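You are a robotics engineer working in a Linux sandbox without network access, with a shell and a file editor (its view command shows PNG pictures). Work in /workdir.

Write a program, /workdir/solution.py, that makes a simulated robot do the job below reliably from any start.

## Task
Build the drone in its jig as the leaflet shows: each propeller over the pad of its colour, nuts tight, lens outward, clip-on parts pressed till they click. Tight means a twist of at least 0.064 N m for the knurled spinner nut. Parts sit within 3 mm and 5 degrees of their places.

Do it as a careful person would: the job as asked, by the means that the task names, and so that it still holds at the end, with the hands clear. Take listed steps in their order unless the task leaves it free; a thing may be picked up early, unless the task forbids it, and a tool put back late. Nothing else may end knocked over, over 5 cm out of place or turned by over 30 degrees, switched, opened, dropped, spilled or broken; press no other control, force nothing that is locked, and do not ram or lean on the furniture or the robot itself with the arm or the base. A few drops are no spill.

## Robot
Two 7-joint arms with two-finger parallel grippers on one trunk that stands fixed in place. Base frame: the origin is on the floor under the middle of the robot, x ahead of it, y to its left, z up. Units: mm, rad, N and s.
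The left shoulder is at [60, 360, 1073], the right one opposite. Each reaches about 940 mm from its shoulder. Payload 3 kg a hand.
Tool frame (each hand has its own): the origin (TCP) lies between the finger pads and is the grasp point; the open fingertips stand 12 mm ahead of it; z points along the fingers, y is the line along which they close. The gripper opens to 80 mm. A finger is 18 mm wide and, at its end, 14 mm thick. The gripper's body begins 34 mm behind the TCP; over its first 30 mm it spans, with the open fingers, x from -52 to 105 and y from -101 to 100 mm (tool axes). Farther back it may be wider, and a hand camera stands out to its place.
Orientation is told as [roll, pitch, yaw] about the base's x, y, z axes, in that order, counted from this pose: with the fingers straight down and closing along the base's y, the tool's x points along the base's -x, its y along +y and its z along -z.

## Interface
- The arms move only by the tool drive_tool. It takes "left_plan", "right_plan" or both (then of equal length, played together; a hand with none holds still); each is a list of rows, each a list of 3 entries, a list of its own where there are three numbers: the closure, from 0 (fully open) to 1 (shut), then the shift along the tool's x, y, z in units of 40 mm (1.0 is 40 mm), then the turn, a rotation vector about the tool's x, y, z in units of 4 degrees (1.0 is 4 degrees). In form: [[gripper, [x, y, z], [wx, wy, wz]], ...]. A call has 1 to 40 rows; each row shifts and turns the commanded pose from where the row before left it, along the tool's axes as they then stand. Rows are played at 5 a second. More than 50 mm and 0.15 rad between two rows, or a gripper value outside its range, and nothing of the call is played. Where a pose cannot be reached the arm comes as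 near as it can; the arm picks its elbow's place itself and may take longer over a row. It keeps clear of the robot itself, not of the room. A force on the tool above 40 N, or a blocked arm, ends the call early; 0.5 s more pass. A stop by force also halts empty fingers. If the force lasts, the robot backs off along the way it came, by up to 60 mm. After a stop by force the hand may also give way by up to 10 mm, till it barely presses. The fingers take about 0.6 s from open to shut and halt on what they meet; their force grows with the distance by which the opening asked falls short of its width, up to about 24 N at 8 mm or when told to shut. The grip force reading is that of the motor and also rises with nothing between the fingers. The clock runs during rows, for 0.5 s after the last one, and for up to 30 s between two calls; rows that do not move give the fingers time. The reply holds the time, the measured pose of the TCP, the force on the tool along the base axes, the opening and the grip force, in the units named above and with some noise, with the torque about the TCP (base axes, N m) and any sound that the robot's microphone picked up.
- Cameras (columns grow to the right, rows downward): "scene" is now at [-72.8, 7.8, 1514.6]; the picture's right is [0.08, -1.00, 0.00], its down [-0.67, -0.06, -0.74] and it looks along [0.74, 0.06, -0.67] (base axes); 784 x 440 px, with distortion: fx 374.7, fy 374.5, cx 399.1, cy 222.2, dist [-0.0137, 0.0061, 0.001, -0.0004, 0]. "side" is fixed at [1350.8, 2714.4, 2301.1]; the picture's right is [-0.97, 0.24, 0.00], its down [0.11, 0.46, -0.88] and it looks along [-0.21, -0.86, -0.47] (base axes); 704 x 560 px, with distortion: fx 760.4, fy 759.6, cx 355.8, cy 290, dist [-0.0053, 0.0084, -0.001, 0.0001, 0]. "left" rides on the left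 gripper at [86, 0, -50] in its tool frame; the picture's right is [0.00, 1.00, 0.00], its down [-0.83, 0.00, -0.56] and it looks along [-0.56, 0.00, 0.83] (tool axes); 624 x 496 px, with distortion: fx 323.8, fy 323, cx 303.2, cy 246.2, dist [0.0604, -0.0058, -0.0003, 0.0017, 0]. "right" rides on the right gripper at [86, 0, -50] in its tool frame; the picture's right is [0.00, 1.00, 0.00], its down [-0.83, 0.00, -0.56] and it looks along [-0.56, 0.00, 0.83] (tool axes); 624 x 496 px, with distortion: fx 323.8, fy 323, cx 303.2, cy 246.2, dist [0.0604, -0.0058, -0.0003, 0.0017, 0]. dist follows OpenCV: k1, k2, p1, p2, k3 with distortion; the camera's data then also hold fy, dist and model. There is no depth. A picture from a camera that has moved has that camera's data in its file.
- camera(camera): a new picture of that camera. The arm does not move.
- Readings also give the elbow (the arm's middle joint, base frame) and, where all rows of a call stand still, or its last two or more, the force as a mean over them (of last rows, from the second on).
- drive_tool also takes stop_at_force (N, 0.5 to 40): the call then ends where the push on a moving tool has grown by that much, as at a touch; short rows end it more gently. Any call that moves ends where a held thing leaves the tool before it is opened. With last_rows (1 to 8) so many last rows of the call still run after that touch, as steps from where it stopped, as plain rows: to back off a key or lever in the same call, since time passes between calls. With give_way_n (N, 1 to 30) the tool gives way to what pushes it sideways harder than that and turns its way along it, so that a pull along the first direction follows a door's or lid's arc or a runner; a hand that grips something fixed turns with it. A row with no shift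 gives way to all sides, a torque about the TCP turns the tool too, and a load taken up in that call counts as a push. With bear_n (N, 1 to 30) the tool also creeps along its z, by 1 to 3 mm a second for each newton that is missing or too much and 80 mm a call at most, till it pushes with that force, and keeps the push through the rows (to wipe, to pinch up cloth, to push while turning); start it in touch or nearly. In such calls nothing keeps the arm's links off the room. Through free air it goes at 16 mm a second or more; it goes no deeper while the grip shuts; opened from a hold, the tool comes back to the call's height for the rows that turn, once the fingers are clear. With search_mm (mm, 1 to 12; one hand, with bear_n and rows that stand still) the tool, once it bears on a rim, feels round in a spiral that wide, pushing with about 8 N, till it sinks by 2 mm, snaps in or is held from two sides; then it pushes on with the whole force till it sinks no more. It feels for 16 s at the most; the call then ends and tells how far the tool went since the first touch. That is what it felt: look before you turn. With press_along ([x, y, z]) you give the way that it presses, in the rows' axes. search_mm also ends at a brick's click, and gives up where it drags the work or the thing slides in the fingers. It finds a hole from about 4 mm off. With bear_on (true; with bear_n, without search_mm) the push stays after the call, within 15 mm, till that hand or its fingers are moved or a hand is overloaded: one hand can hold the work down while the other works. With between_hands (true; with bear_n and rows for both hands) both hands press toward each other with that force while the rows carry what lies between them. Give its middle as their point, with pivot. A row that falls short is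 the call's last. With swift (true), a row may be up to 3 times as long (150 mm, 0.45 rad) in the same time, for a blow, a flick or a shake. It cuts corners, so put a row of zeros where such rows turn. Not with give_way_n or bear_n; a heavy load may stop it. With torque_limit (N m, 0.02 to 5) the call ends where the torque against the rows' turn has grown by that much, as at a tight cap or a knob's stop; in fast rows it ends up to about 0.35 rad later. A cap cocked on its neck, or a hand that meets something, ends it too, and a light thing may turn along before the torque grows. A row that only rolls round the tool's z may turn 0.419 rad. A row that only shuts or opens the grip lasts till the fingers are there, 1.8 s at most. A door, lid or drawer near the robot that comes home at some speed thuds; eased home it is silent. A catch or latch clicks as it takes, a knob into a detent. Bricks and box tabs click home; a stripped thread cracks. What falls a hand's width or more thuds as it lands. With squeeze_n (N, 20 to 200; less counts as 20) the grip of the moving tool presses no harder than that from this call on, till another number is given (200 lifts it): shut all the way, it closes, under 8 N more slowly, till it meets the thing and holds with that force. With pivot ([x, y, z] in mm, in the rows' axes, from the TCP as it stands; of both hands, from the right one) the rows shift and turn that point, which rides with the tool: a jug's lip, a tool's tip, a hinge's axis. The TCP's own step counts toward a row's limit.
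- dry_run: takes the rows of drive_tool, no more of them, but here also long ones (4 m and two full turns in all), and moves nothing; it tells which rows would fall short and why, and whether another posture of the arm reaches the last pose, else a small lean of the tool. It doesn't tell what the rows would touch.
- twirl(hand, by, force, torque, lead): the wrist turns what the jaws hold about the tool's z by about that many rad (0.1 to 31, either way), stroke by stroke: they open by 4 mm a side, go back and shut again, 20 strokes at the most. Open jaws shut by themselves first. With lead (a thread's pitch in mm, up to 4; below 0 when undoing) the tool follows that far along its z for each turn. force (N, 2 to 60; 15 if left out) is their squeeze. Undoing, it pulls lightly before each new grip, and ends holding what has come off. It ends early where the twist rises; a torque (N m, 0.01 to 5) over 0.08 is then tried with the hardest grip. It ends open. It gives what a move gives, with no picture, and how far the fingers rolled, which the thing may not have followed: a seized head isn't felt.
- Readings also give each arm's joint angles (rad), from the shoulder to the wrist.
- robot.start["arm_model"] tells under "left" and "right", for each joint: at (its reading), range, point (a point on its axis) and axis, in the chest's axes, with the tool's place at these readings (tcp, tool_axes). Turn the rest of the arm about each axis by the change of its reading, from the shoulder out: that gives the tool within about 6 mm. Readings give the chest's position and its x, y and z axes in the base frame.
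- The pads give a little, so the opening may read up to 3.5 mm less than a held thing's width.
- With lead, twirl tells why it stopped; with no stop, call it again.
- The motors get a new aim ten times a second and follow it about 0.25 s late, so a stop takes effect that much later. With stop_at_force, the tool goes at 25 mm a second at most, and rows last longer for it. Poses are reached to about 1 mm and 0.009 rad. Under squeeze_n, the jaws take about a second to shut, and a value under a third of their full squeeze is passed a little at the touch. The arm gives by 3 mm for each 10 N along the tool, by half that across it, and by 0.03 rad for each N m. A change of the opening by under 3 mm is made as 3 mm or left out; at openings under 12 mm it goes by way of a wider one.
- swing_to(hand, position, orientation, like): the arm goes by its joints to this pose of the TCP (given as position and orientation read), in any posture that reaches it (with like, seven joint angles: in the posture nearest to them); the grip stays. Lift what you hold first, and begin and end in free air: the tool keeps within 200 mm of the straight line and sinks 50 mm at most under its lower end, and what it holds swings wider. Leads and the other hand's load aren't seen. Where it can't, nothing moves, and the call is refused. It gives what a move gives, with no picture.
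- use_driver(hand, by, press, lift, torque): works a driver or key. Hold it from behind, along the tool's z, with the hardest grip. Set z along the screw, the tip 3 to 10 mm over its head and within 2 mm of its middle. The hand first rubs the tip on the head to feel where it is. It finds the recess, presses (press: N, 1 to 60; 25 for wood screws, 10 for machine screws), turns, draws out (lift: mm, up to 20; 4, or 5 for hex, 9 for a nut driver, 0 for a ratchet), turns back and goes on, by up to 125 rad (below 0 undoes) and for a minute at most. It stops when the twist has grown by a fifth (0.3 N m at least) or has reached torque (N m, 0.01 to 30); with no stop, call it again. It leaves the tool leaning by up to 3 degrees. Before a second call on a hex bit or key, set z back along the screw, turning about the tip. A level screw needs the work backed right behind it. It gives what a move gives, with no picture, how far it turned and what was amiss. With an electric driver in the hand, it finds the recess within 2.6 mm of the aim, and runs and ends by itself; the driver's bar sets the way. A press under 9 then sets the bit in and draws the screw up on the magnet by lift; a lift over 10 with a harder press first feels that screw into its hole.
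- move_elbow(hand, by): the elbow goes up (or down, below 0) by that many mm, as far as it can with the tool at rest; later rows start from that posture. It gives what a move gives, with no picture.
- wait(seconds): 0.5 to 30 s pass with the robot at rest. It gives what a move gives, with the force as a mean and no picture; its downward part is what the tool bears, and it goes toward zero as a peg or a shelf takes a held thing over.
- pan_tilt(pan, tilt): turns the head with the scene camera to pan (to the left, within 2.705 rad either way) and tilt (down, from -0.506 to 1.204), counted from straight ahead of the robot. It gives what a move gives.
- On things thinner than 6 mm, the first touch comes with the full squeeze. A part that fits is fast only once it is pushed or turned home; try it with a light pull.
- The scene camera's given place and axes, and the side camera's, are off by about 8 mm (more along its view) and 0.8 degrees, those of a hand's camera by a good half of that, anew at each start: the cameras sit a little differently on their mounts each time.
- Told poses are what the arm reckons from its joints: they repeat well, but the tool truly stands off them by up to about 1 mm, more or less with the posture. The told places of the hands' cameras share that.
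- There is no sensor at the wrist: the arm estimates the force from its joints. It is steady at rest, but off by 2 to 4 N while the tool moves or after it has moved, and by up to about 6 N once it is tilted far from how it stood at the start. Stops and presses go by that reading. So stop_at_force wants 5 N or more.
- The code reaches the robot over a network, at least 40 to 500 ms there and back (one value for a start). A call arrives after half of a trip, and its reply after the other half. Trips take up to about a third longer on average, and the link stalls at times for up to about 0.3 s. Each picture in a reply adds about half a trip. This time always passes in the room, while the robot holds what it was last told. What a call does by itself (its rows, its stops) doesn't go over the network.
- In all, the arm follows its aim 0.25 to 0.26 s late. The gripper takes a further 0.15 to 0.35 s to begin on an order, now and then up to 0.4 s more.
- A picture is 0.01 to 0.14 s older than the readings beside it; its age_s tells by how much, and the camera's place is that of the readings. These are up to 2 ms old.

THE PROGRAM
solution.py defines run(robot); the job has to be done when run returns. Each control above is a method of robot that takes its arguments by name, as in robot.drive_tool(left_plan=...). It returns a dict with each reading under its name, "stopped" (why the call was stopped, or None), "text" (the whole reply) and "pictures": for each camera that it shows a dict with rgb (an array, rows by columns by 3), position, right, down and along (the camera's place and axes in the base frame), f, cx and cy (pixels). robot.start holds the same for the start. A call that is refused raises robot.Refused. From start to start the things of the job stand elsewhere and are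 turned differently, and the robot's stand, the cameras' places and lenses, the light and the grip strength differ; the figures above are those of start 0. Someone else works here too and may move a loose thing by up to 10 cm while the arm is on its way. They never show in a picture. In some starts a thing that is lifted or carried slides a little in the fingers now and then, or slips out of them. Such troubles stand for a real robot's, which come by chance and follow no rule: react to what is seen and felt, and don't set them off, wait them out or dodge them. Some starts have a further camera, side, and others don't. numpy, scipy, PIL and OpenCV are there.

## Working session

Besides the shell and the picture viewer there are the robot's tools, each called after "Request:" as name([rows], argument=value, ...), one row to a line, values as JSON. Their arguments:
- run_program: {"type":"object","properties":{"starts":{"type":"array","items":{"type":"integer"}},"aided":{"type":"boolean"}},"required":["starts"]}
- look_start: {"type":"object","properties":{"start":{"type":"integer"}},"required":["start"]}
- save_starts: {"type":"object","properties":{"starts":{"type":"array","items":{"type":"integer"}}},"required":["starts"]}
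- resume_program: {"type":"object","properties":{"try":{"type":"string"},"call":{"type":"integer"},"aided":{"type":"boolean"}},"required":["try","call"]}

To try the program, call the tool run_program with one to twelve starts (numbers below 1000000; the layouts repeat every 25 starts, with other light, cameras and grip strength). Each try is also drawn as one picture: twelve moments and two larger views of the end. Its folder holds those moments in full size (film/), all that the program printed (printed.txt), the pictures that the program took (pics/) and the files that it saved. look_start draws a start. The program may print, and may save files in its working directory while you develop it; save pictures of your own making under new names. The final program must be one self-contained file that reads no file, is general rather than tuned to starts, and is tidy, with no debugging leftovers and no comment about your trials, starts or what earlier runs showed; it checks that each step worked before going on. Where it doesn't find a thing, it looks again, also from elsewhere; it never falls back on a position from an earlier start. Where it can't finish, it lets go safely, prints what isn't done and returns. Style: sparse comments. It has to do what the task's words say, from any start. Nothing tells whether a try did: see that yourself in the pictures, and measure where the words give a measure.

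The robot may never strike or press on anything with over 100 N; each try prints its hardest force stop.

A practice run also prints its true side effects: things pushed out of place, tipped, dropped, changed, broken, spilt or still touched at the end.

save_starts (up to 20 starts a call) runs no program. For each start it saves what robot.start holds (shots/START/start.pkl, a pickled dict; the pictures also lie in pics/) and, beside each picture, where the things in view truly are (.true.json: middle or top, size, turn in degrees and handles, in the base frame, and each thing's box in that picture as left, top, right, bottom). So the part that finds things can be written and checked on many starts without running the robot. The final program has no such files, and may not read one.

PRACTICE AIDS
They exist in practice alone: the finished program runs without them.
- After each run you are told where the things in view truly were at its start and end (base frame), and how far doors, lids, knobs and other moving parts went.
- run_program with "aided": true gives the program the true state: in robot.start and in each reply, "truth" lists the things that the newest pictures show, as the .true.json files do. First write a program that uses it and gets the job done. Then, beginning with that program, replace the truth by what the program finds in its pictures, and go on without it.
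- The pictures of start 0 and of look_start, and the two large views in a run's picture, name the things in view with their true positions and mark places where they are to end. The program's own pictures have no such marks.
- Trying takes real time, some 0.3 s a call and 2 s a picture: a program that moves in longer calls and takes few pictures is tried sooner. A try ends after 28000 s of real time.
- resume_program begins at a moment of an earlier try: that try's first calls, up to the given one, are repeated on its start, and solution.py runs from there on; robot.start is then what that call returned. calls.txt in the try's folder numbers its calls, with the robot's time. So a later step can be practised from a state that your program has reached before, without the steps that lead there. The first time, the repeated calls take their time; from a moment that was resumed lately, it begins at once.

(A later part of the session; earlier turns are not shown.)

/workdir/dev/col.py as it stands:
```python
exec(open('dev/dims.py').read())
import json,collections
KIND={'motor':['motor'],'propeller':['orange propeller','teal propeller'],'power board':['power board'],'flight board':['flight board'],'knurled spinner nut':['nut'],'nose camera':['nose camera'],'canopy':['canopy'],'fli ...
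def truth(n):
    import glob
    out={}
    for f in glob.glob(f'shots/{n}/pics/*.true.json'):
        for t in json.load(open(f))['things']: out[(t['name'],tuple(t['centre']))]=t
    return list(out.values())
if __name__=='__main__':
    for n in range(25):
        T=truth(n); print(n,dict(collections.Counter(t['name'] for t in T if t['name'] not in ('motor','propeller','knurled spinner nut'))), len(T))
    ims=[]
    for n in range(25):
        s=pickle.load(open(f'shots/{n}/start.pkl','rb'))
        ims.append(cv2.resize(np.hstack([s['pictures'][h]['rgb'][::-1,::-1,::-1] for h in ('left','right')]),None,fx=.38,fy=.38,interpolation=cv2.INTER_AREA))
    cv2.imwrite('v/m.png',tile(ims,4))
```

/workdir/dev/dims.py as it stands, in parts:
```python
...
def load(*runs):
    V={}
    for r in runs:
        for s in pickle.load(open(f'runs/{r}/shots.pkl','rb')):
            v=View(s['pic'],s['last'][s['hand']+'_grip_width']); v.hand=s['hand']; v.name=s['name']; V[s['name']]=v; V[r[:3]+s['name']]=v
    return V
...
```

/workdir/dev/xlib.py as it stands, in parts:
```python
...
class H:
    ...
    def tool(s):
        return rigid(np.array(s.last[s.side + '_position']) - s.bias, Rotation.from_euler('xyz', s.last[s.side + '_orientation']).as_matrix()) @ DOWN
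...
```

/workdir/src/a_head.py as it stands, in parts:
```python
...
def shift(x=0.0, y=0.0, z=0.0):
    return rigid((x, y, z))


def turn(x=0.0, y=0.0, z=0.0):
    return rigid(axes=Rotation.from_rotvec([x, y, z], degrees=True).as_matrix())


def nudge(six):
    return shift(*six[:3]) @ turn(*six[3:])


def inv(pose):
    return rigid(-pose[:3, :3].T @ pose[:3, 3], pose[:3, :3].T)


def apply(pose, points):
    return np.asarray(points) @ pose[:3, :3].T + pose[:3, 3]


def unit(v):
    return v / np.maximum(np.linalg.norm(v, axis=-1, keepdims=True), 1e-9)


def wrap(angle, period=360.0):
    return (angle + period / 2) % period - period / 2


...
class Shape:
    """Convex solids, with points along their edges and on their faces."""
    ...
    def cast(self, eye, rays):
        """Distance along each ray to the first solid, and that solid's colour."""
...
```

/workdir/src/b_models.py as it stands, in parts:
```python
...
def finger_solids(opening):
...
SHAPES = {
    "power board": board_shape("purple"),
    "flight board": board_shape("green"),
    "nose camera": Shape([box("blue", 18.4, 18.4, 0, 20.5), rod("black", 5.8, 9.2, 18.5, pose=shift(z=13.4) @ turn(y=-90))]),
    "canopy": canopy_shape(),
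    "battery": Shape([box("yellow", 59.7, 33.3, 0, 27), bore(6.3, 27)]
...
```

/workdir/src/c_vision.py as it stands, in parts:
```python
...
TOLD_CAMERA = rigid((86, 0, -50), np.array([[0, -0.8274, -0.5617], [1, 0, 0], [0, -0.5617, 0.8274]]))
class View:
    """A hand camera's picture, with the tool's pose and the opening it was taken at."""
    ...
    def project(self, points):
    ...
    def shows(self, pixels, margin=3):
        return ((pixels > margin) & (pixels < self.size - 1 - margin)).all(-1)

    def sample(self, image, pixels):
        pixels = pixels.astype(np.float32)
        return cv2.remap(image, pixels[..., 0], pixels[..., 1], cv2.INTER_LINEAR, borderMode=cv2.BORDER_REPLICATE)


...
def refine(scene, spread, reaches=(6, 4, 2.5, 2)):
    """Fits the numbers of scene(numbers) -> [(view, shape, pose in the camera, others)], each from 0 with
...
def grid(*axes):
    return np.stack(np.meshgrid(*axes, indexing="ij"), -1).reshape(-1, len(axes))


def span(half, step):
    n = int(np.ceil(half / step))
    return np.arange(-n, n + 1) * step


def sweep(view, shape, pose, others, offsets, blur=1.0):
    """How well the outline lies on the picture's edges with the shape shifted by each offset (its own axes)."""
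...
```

View /workdir/v/m.png

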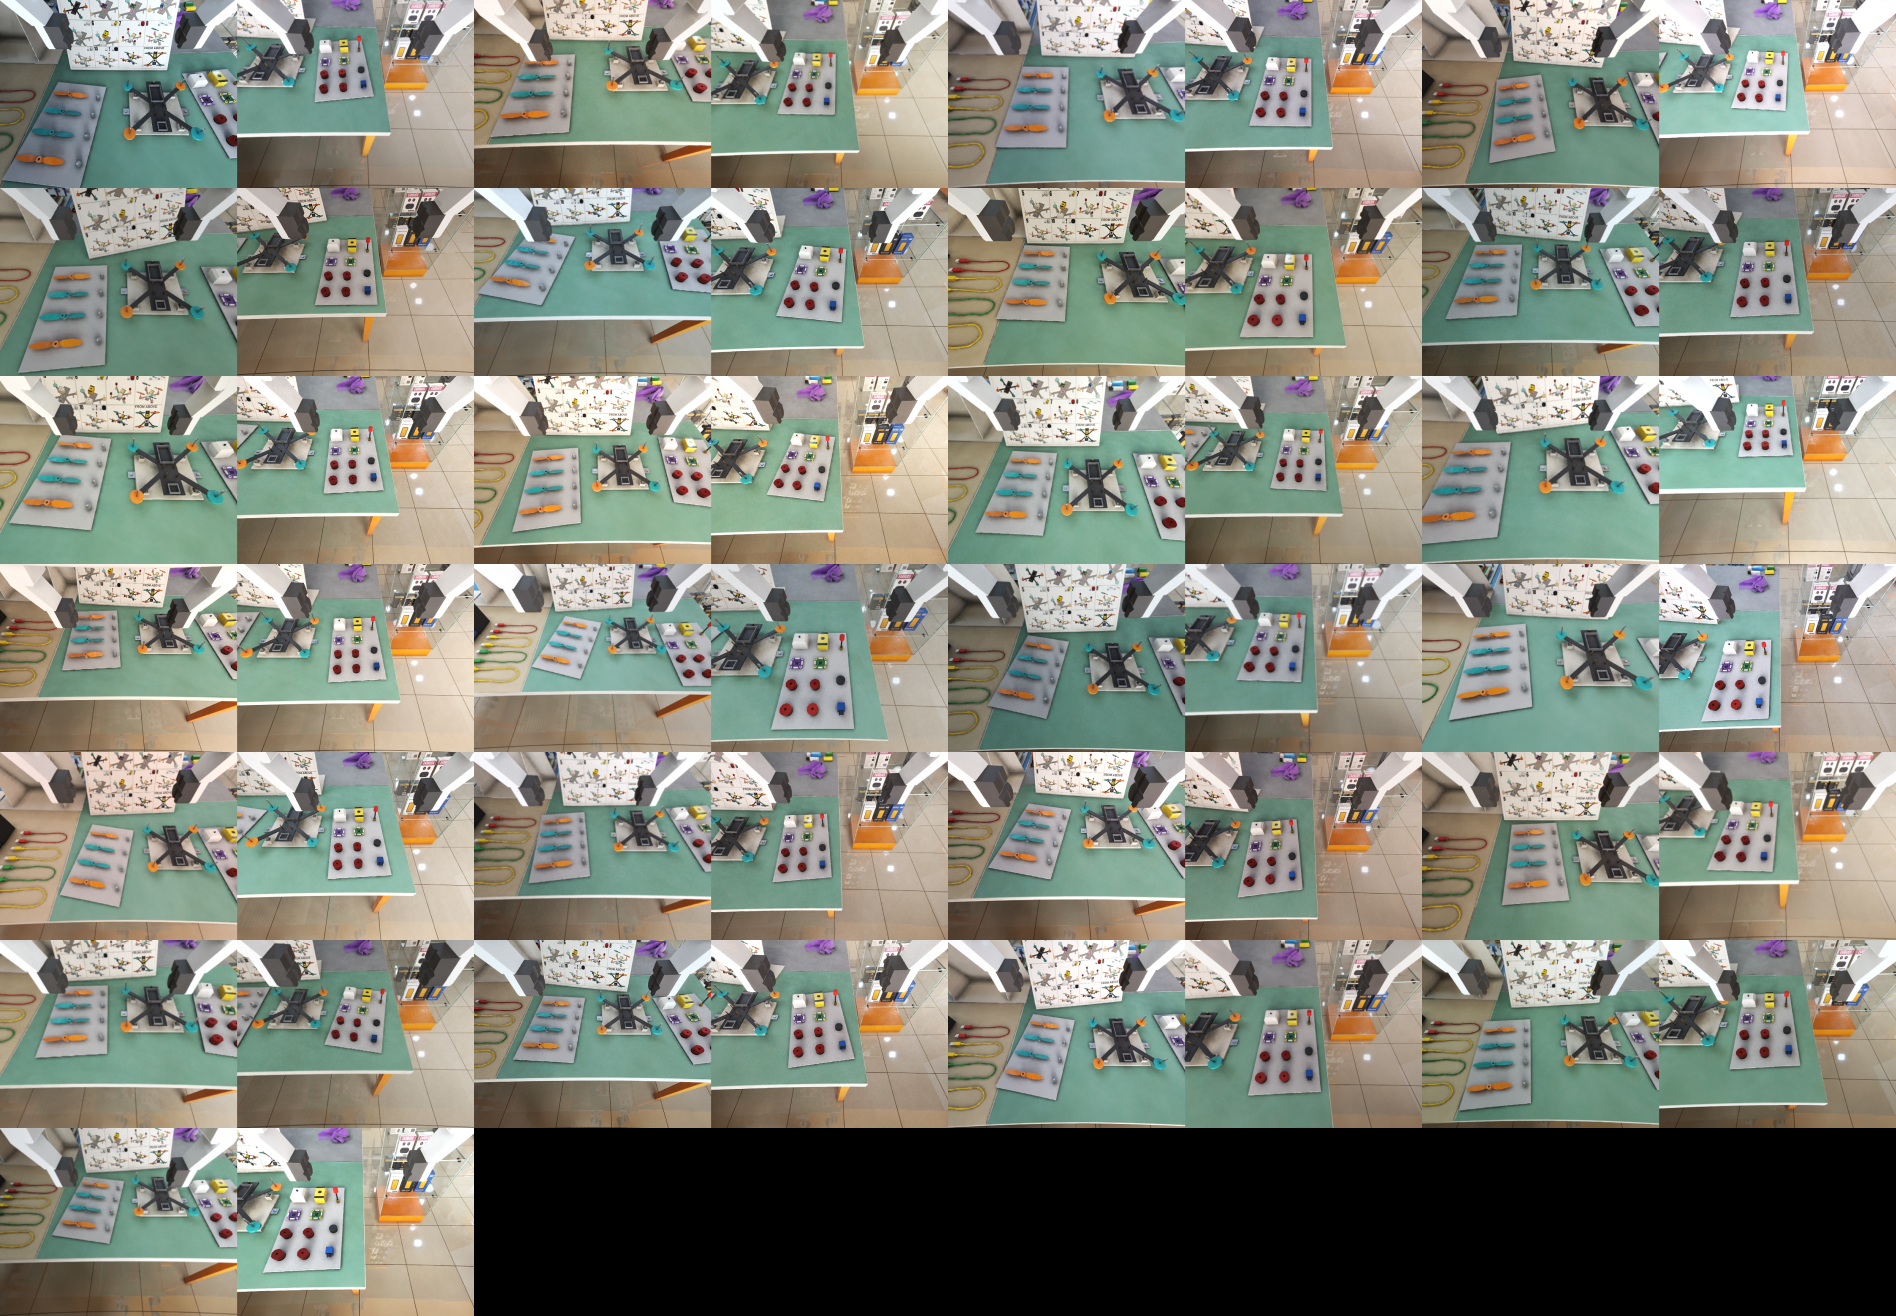

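```bash
cd /workdir && cat > dev/col2.py <<'E'
exec(open('dev/col.py').read().replace("__main__","x"))
def layout(n):
    """all parts' true poses (foot), filling in the three that the truth does not list"""
    T=truth(n); out=[]
    for t in T:
        P=shift(*t['centre'][:2],t['foot_top_z'][0]+.3)@turn(z=t['yaw']+90)
        k=KIND[t['name']][0]
        if k=='nose camera': P=P@shift(4.65)
        out.append([k,P])
    pr=sorted([o for o in out if 'prop' in o[0]],key=lambda o:o[1][0,3]); pr[1][0]=pr[2][0]='teal propeller'
    ref=[o[1] for o in out if o[0]=='flight board'][0]
    R0=shift(819.5,-196.2,748.3)@turn(z=6.8)
    for k,p in (('battery',(904.5,-191.7)),('antenna',(887,-257)),('puck',(767.8,-264.9))):
        out.append([k,ref@inv(R0)@shift(*p,748.3)@turn(z=6.8)])
    return out
if __name__=='__main__':
    S=collections.defaultdict(list)
    for n in range(25):
        s=pickle.load(open(f'shots/{n}/start.pkl','rb'))
        for h in ('left','right'):
            v=View(s['pictures'][h],80); W=inv(v.tool@TOLD_CAMERA); f=Shape(finger_solids(80)); c=inv(TOLD_CAMERA)
            px=v.smooth[::3,::3].reshape(-1,3); 
            # white reference from the fingers
            sp=f.spots[f.colours[f.spots[:,4].astype(int)]=='white']; sp=sp[(f.normals[sp[:,3].astype(int)]@X)>.9]
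            q=v.project(apply(c,sp[:,:3])); q=q[v.shows(q)]; w=np.median(v.sample(v.smooth,q[None])[0],0)
            S['finger'].append(w)
            for k,P in layout(n):
                if (h=='left')!=(k in('nut',) or 'prop' in k): continue
                sh=SHAPES[k]
                if not v.shows(v.project(apply(W@P,[[0,0,0]])),25)[0]: continue
                offs=grid(span(10,1),span(10,1),[0]); P=P@shift(*offs[sweep(v,sh,W@P,[(f,c)],offs).argmax()])
                x,sc=refine(lambda x:[(v,sh,W@P@nudge([*x[:3],0,0,x[3]]),[(f,c)])],[1,1,1,2],(3,2))
                P=P@nudge([*x[:3],0,0,x[3]]); S['share '+k].append(sc)
                if sc<.6: continue
                eye=inv(W@P)[:3,3]; d=sh.spots[:,:3]-eye; dep,col=sh.cast(eye,unit(d)); vis=abs(dep-np.linalg.norm(d,axis=1))<.03
                q=v.project(apply(W@P,sh.spots[:,:3])); cols=v.sample(v.smooth,q[None])[0]
                for cn in set(col[vis]):
                    m=vis&(col==cn); S[k+' '+cn].append(np.median(cols[m],0))
    for k,a in sorted(S.items()):
        a=np.array(a)
        if a.ndim==1: print(k,len(a),np.percentile(a,[0,10,50,100]).round(2)); continue
        hsv=cv2.cvtColor(a[None].astype(np.float32)/255,cv2.COLOR_RGB2HSV)[0]; hsv[:,0]=wrap(hsv[:,0]-hsv[0,0])+hsv[0,0]
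        print(f'{k:28s}',len(a),'h',np.percentile(hsv[:,0],[0,50,100]).round(),'s',np.percentile(hsv[:,1],[0,50,100]).round(2),'v',np.percentile(hsv[:,2],[0,50,100]).round(2))
E
python3 dev/col2.py
```

```text
antenna black                25 h [217. 359. 376.] s [0.04 0.1  0.26] v [0.28 0.36 0.47]
antenna brass                25 h [29. 34. 40.] s [0.31 0.49 0.65] v [0.35 0.42 0.54]
antenna red                  25 h [0. 2. 4.] s [0.68 0.73 0.78] v [0.67 0.77 0.93]
battery black                25 h [42. 59. 80.] s [0.13 0.32 0.5 ] v [0.34 0.46 0.57]
battery hole                 25 h [ 48.  52. 196.] s [0.1  0.52 0.79] v [0.44 0.56 0.88]
battery yellow               25 h [47. 51. 58.] s [0.5  0.64 0.74] v [0.78 0.88 1.  ]
canopy black                 25 h [199. 369. 408.] s [0.01 0.03 0.13] v [0.29 0.45 0.63]
canopy white                 25 h [104. 388. 419.] s [0.   0.03 0.11] v [0.78 0.86 1.  ]
finger                       50 h [  3.  46. 313.] s [0.   0.05 0.3 ] v [0.36 0.91 1.  ]
flight board black           25 h [126. 138. 155.] s [0.22 0.36 0.43] v [0.21 0.27 0.45]
flight board green           25 h [ 93. 117. 134.] s [0.15 0.31 0.4 ] v [0.31 0.41 0.62]
flight board grommet         25 h [51. 56. 64.] s [0.33 0.43 0.52] v [0.55 0.61 0.81]
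flight board hole            25 h [48. 53. 59.] s [0.41 0.52 0.6 ] v [0.56 0.67 0.91]
flight board white           25 h [ 34.  81. 133.] s [0.05 0.1  0.18] v [0.59 0.67 0.84]
motor black                  100 h [293. 360. 384.] s [0.03 0.12 0.31] v [0.18 0.31 0.45]
motor hole                   100 h [-2.  0.  3.] s [0.67 0.75 0.82] v [0.22 0.31 0.53]
motor red                    100 h [358. 361. 362.] s [0.53 0.72 0.76] v [0.33 0.41 0.57]
nose camera black            25 h [223. 232. 263.] s [0.08 0.22 0.39] v [0.18 0.23 0.32]
nose camera blue             25 h [206. 221. 224.] s [0.53 0.61 0.73] v [0.42 0.51 0.69]
nut steel                    91 h [ 28. 200. 386.] s [0.01 0.05 0.2 ] v [0.38 0.52 0.67]
orange propeller hole        49 h [-144.   25.   29.] s [0.08 0.75 0.83] v [0.36 0.61 0.77]
orange propeller orange      49 h [-146.   25.   29.] s [0.07 0.65 0.73] v [0.36 0.67 0.82]
power board black            25 h [252. 260. 272.] s [0.3  0.38 0.5 ] v [0.24 0.32 0.47]
power board grommet          25 h [262. 274. 296.] s [0.17 0.23 0.28] v [0.49 0.63 0.9 ]
power board hole             25 h [263. 275. 297.] s [0.18 0.23 0.27] v [0.49 0.67 0.96]
power board purple           25 h [256. 266. 286.] s [0.23 0.36 0.45] v [0.33 0.44 0.62]
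power board white            25 h [258. 293. 369.] s [0.05 0.07 0.14] v [0.61 0.7  0.9 ]
puck black                   17 h [214. 245. 343.] s [0.03 0.07 0.15] v [0.16 0.21 0.28]
share antenna 25 [0.78 0.79 0.86 0.92]
share battery 25 [0.89 0.92 0.97 1.  ]
share canopy 25 [0.74 0.82 0.91 0.96]
share flight board 25 [0.73 0.77 0.85 0.93]
share motor 100 [0.64 0.76 0.82 0.98]
share nose camera 25 [0.83 0.86 0.91 0.95]
share nut 100 [0.48 0.63 0.78 0.98]
share orange propeller 50 [0.31 0.74 0.82 0.86]
share power board 25 [0.71 0.77 0.84 0.89]
share puck 25 [0.37 0.4  0.84 0.96]
share teal propeller 50 [0.68 0.75 0.81 0.88]
teal propeller hole          50 h [176. 182. 190.] s [0.56 0.67 0.75] v [0.3  0.43 0.63]
teal propeller teal          50 h [174. 183. 191.] s [0.45 0.55 0.64] v [0.37 0.48 0.62]
```

```bash
cd /workdir && cat dev/ex12.py | head -30; python3 - <<'E'
import pickle,numpy as np
for n in range(0,25,3):
    s=pickle.load(open(f'shots/{n}/start.pkl','rb')); print(n,s['chest position'],s['chest axes'][0],list(s['pictures']), np.round(np.array(s['left_position'])-s['arm_model']['left']['tcp'],1))
E
head -c 1500 runs/015_start0/calls.txt; ls runs/015_start0
```

```text
def run(robot):
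    log = []; R = H(robot, 'right', log); L = H(robot, 'left', log)
    R.go(shift(560, -420, 950) @ lean(0, 0) @ turn(z=180)); L.last = R.last
    L.still(); L.look('s')
    A = shift(600, 250, 930)
    L.go(A @ turn(z=-90) @ DOWN, A @ lean(20, 0), tag='flip')
    pad = lambda n, z=0.2: shift(*PADS[n][0], z)
    G = L.pick('nut', shift(612.8, 294, 748.2) @ turn(z=30), 0, 15, 32)
    seat = pad('near left', 28.5) @ turn(z=250)
    L.go(shift(685, 157, 900) @ lean(140, 0))
    L.go(shift(z=60) @ FP @ seat @ inv(G)); L.go(shift(z=15) @ FP @ seat @ inv(G), step=15, tag='hover'); L.still()
    v = L.look('n1'); G = L.inhand(v, 'nut', G); F = L.frame(v, 'nut', G)
    T = F @ seat @ inv(G)
    L.go(shift(z=10) @ T, tag='aim'); L.go(shift(z=3) @ T, step=2); L.say('down', T); L.look('n2')
    g = 1 - 24 / 80; zero = [[0, 0, 0], [0, 0, 0]]
    def rd(tag):
        r = L.last; print(tag, r['clock'], 'z', round(L.tool()[2, 3] - T[2, 3], 1), 'F', r['left_ft_force'], r.get('left_mean force'), 'T', r['left_ft_torque'], 'w', r['left_grip_width'], r['left_grasp_force'], 'q7', r['left_joint angles'][6], r['stopped'], r.get('heard'))
    for i in range(12):
        L.last = robot.drive_tool(left_plan=[[1, [0, 0, 0.053 / 40], [0, 0, 5.99]]] * 10); rd(f'{i} turned')
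        if i == 0: print(L.last['text'])
        L.last = robot.drive_tool(left_plan=[[1] + zero] * 3); rd('   still')
        L.last = robot.drive_tool(left_plan=[[g] + zero] * 3); rd('   open ')
        if i % 3 == 2: L.look(f'k{i}')
        L.last = robot.drive_tool(left_plan=[[g, [0, 0, 0], [0, 0, -5.99]]] * 10 + [[1] + zero]); rd('   back ')
    L.last = robot.twirl(hand='left', by=1.0, force=20, torque=0.075); rd('twirl'); print(L.last.get('fingers rolled'))
    L.g = g; L.go(shift(z=60) @ L.tool()); L.look('n3')
0 [-0.1, 0.0, 1073.2] [1.0, -0.0004, 0.0] ['scene', 'right', 'left', 'side'] [ 1.000e-01 -3.000e-01  1.073e+03]
3 [-0.1, -0.1, 1072.9] [1.0, -0.0004, 0.0] ['scene', 'right', 'left', 'side'] [ 2.0000e-01 -2.0000e-01  1.0729e+03]
6 [0.1, -0.2, 1072.9] [1.0, -0.0004, 0.0] ['scene', 'right', 'left', 'side'] [ 2.000e-01 -2.000e-01  1.073e+03]
9 [0.1, -0.1, 1073.0] [1.0, 0.0, 0.0] ['scene', 'right', 'left', 'side'] [-1.0000e-01  3.0000e-01  1.0729e+03]
12 [-0.0, 0.0, 1073.1] [1.0, -0.0004, 0.0] ['scene', 'right', 'left', 'side'] [ 0.0000e+00 -2.0000e-01  1.0729e+03]
15 [-0.1, -0.1, 1073.0] [1.0, 0.0, 0.0] ['scene', 'right', 'left', 'side'] [0.0000e+00 1.0000e-01 1.0731e+03]
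18 [-0.1, -0.1, 1073.1] [1.0, -0.0004, 0.0] ['scene', 'right', 'left', 'side'] [ 0.0000e+00 -2.0000e-01  1.0731e+03]
21 [-0.1, -0.1, 1073.1] [1.0, -0.0004, 0.0] ['scene', 'right', 'left', 'side'] [ 2.000e-01 -2.000e-01  1.073e+03]
24 [0.0, 0.0, 1073.2] [1.0, -0.0004, 0.0] ['scene', 'right', 'left'] [ 0.0000e+00 -3.0000e-01  1.0731e+03]
1 5.0 s drive_tool
2 5.8 s drive_tool
3 5.9 s camera
4 11.1 s drive_tool
5 12.5 s drive_tool
6 16.4 s drive_tool
7 17.6 s drive_tool
8 17.7 s camera
9 18.9 s drive_tool
10 20.5 s drive_tool
11 22.8 s drive_tool
12 24.0 s drive_tool
13 24.8 s drive_tool
14 24.9 s camera
15 25.9 s drive_tool
16 27.3 s drive_tool
17 27.4 s camera
18 30.2 s drive_tool
19 31.4 s drive_tool
20 31.5 s camera
21 34.1 s drive_tool
22 37.9 s drive_tool
23 41.1 s drive_tool
24 44.3 s drive_tool
25 47.8 s drive_tool
26 51.2 s drive_tool
27 54.6 s drive_tool
28 58.2 s drive_tool
29 59.4 s drive_tool
30 59.7 s camera
31 62.5 s drive_tool
32 65.9 s drive_tool
33 69.4 s drive_tool
34 72.6 s drive_tool
35 75.7 s drive_tool
36 78.9 s drive_tool
37 82.1 s drive_tool
38 85.8 s drive_tool
39 87.0 s drive_tool
40 87.1 s camera
41 90.0 s drive_tool
42 93.2 s drive_tool
43 94.6 s drive_tool
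44 94.7 s camera
45 97.5 s drive_tool
46 100.7 s drive_tool
47 101.9 s drive_tool
48 102.0 s camera
49 104.8 s drive_tool
50 108.0 s drive_tool
51 109.2 s drive_tool
52 109.3 s camera
53 112.0 s drive_tool
54 113.1 s drive_tool
55 116.6 s drive_tool
56 118.5 s drive_tool
57 122.4 s drive_tool
58 123.6 s drive_tool
59 123.7 s camera
60 125.0 s drive_tool
61 126.5 s drive_tool
62 130.7 s drive_tool
63 132.8 s drive_tool
64 133.6 s drive_tool
65 133.7 s camera
66 134.6 s drive_tool
67 136.0 s drive_tool
68 136.1 s camera
69 138.4 s drive_tool
70 140.0 s drive_tool
71 140.1 s camera
72 142.2 s drive_tool
73 144.8 s drive_tool
74 147.calls.txt
film
film.png
my_end.png
my_ight.png
my_ight2.png
my_l20_0.png
my_l20_10.png
my_l20_11.png
my_l20_4.png
my_l20_8.png
my_l20_9.png
my_l43_0.png
my_l43_2.png
my_l43_3.png
my_l43_4.png
my_left.png
my_left2.png
my_nut0.png
my_r.png
my_r35_0.png
my_r35_12.png
my_r35_16.png
my_r35_20.png
my_r35_24.png
my_r35_28.png
my_r35_31.png
my_r35_32.png
my_r35_33.png
my_r35_4.png
my_r35_8.png
my_s.png
pics
printed.txt
shots.pkl
solution.py
```

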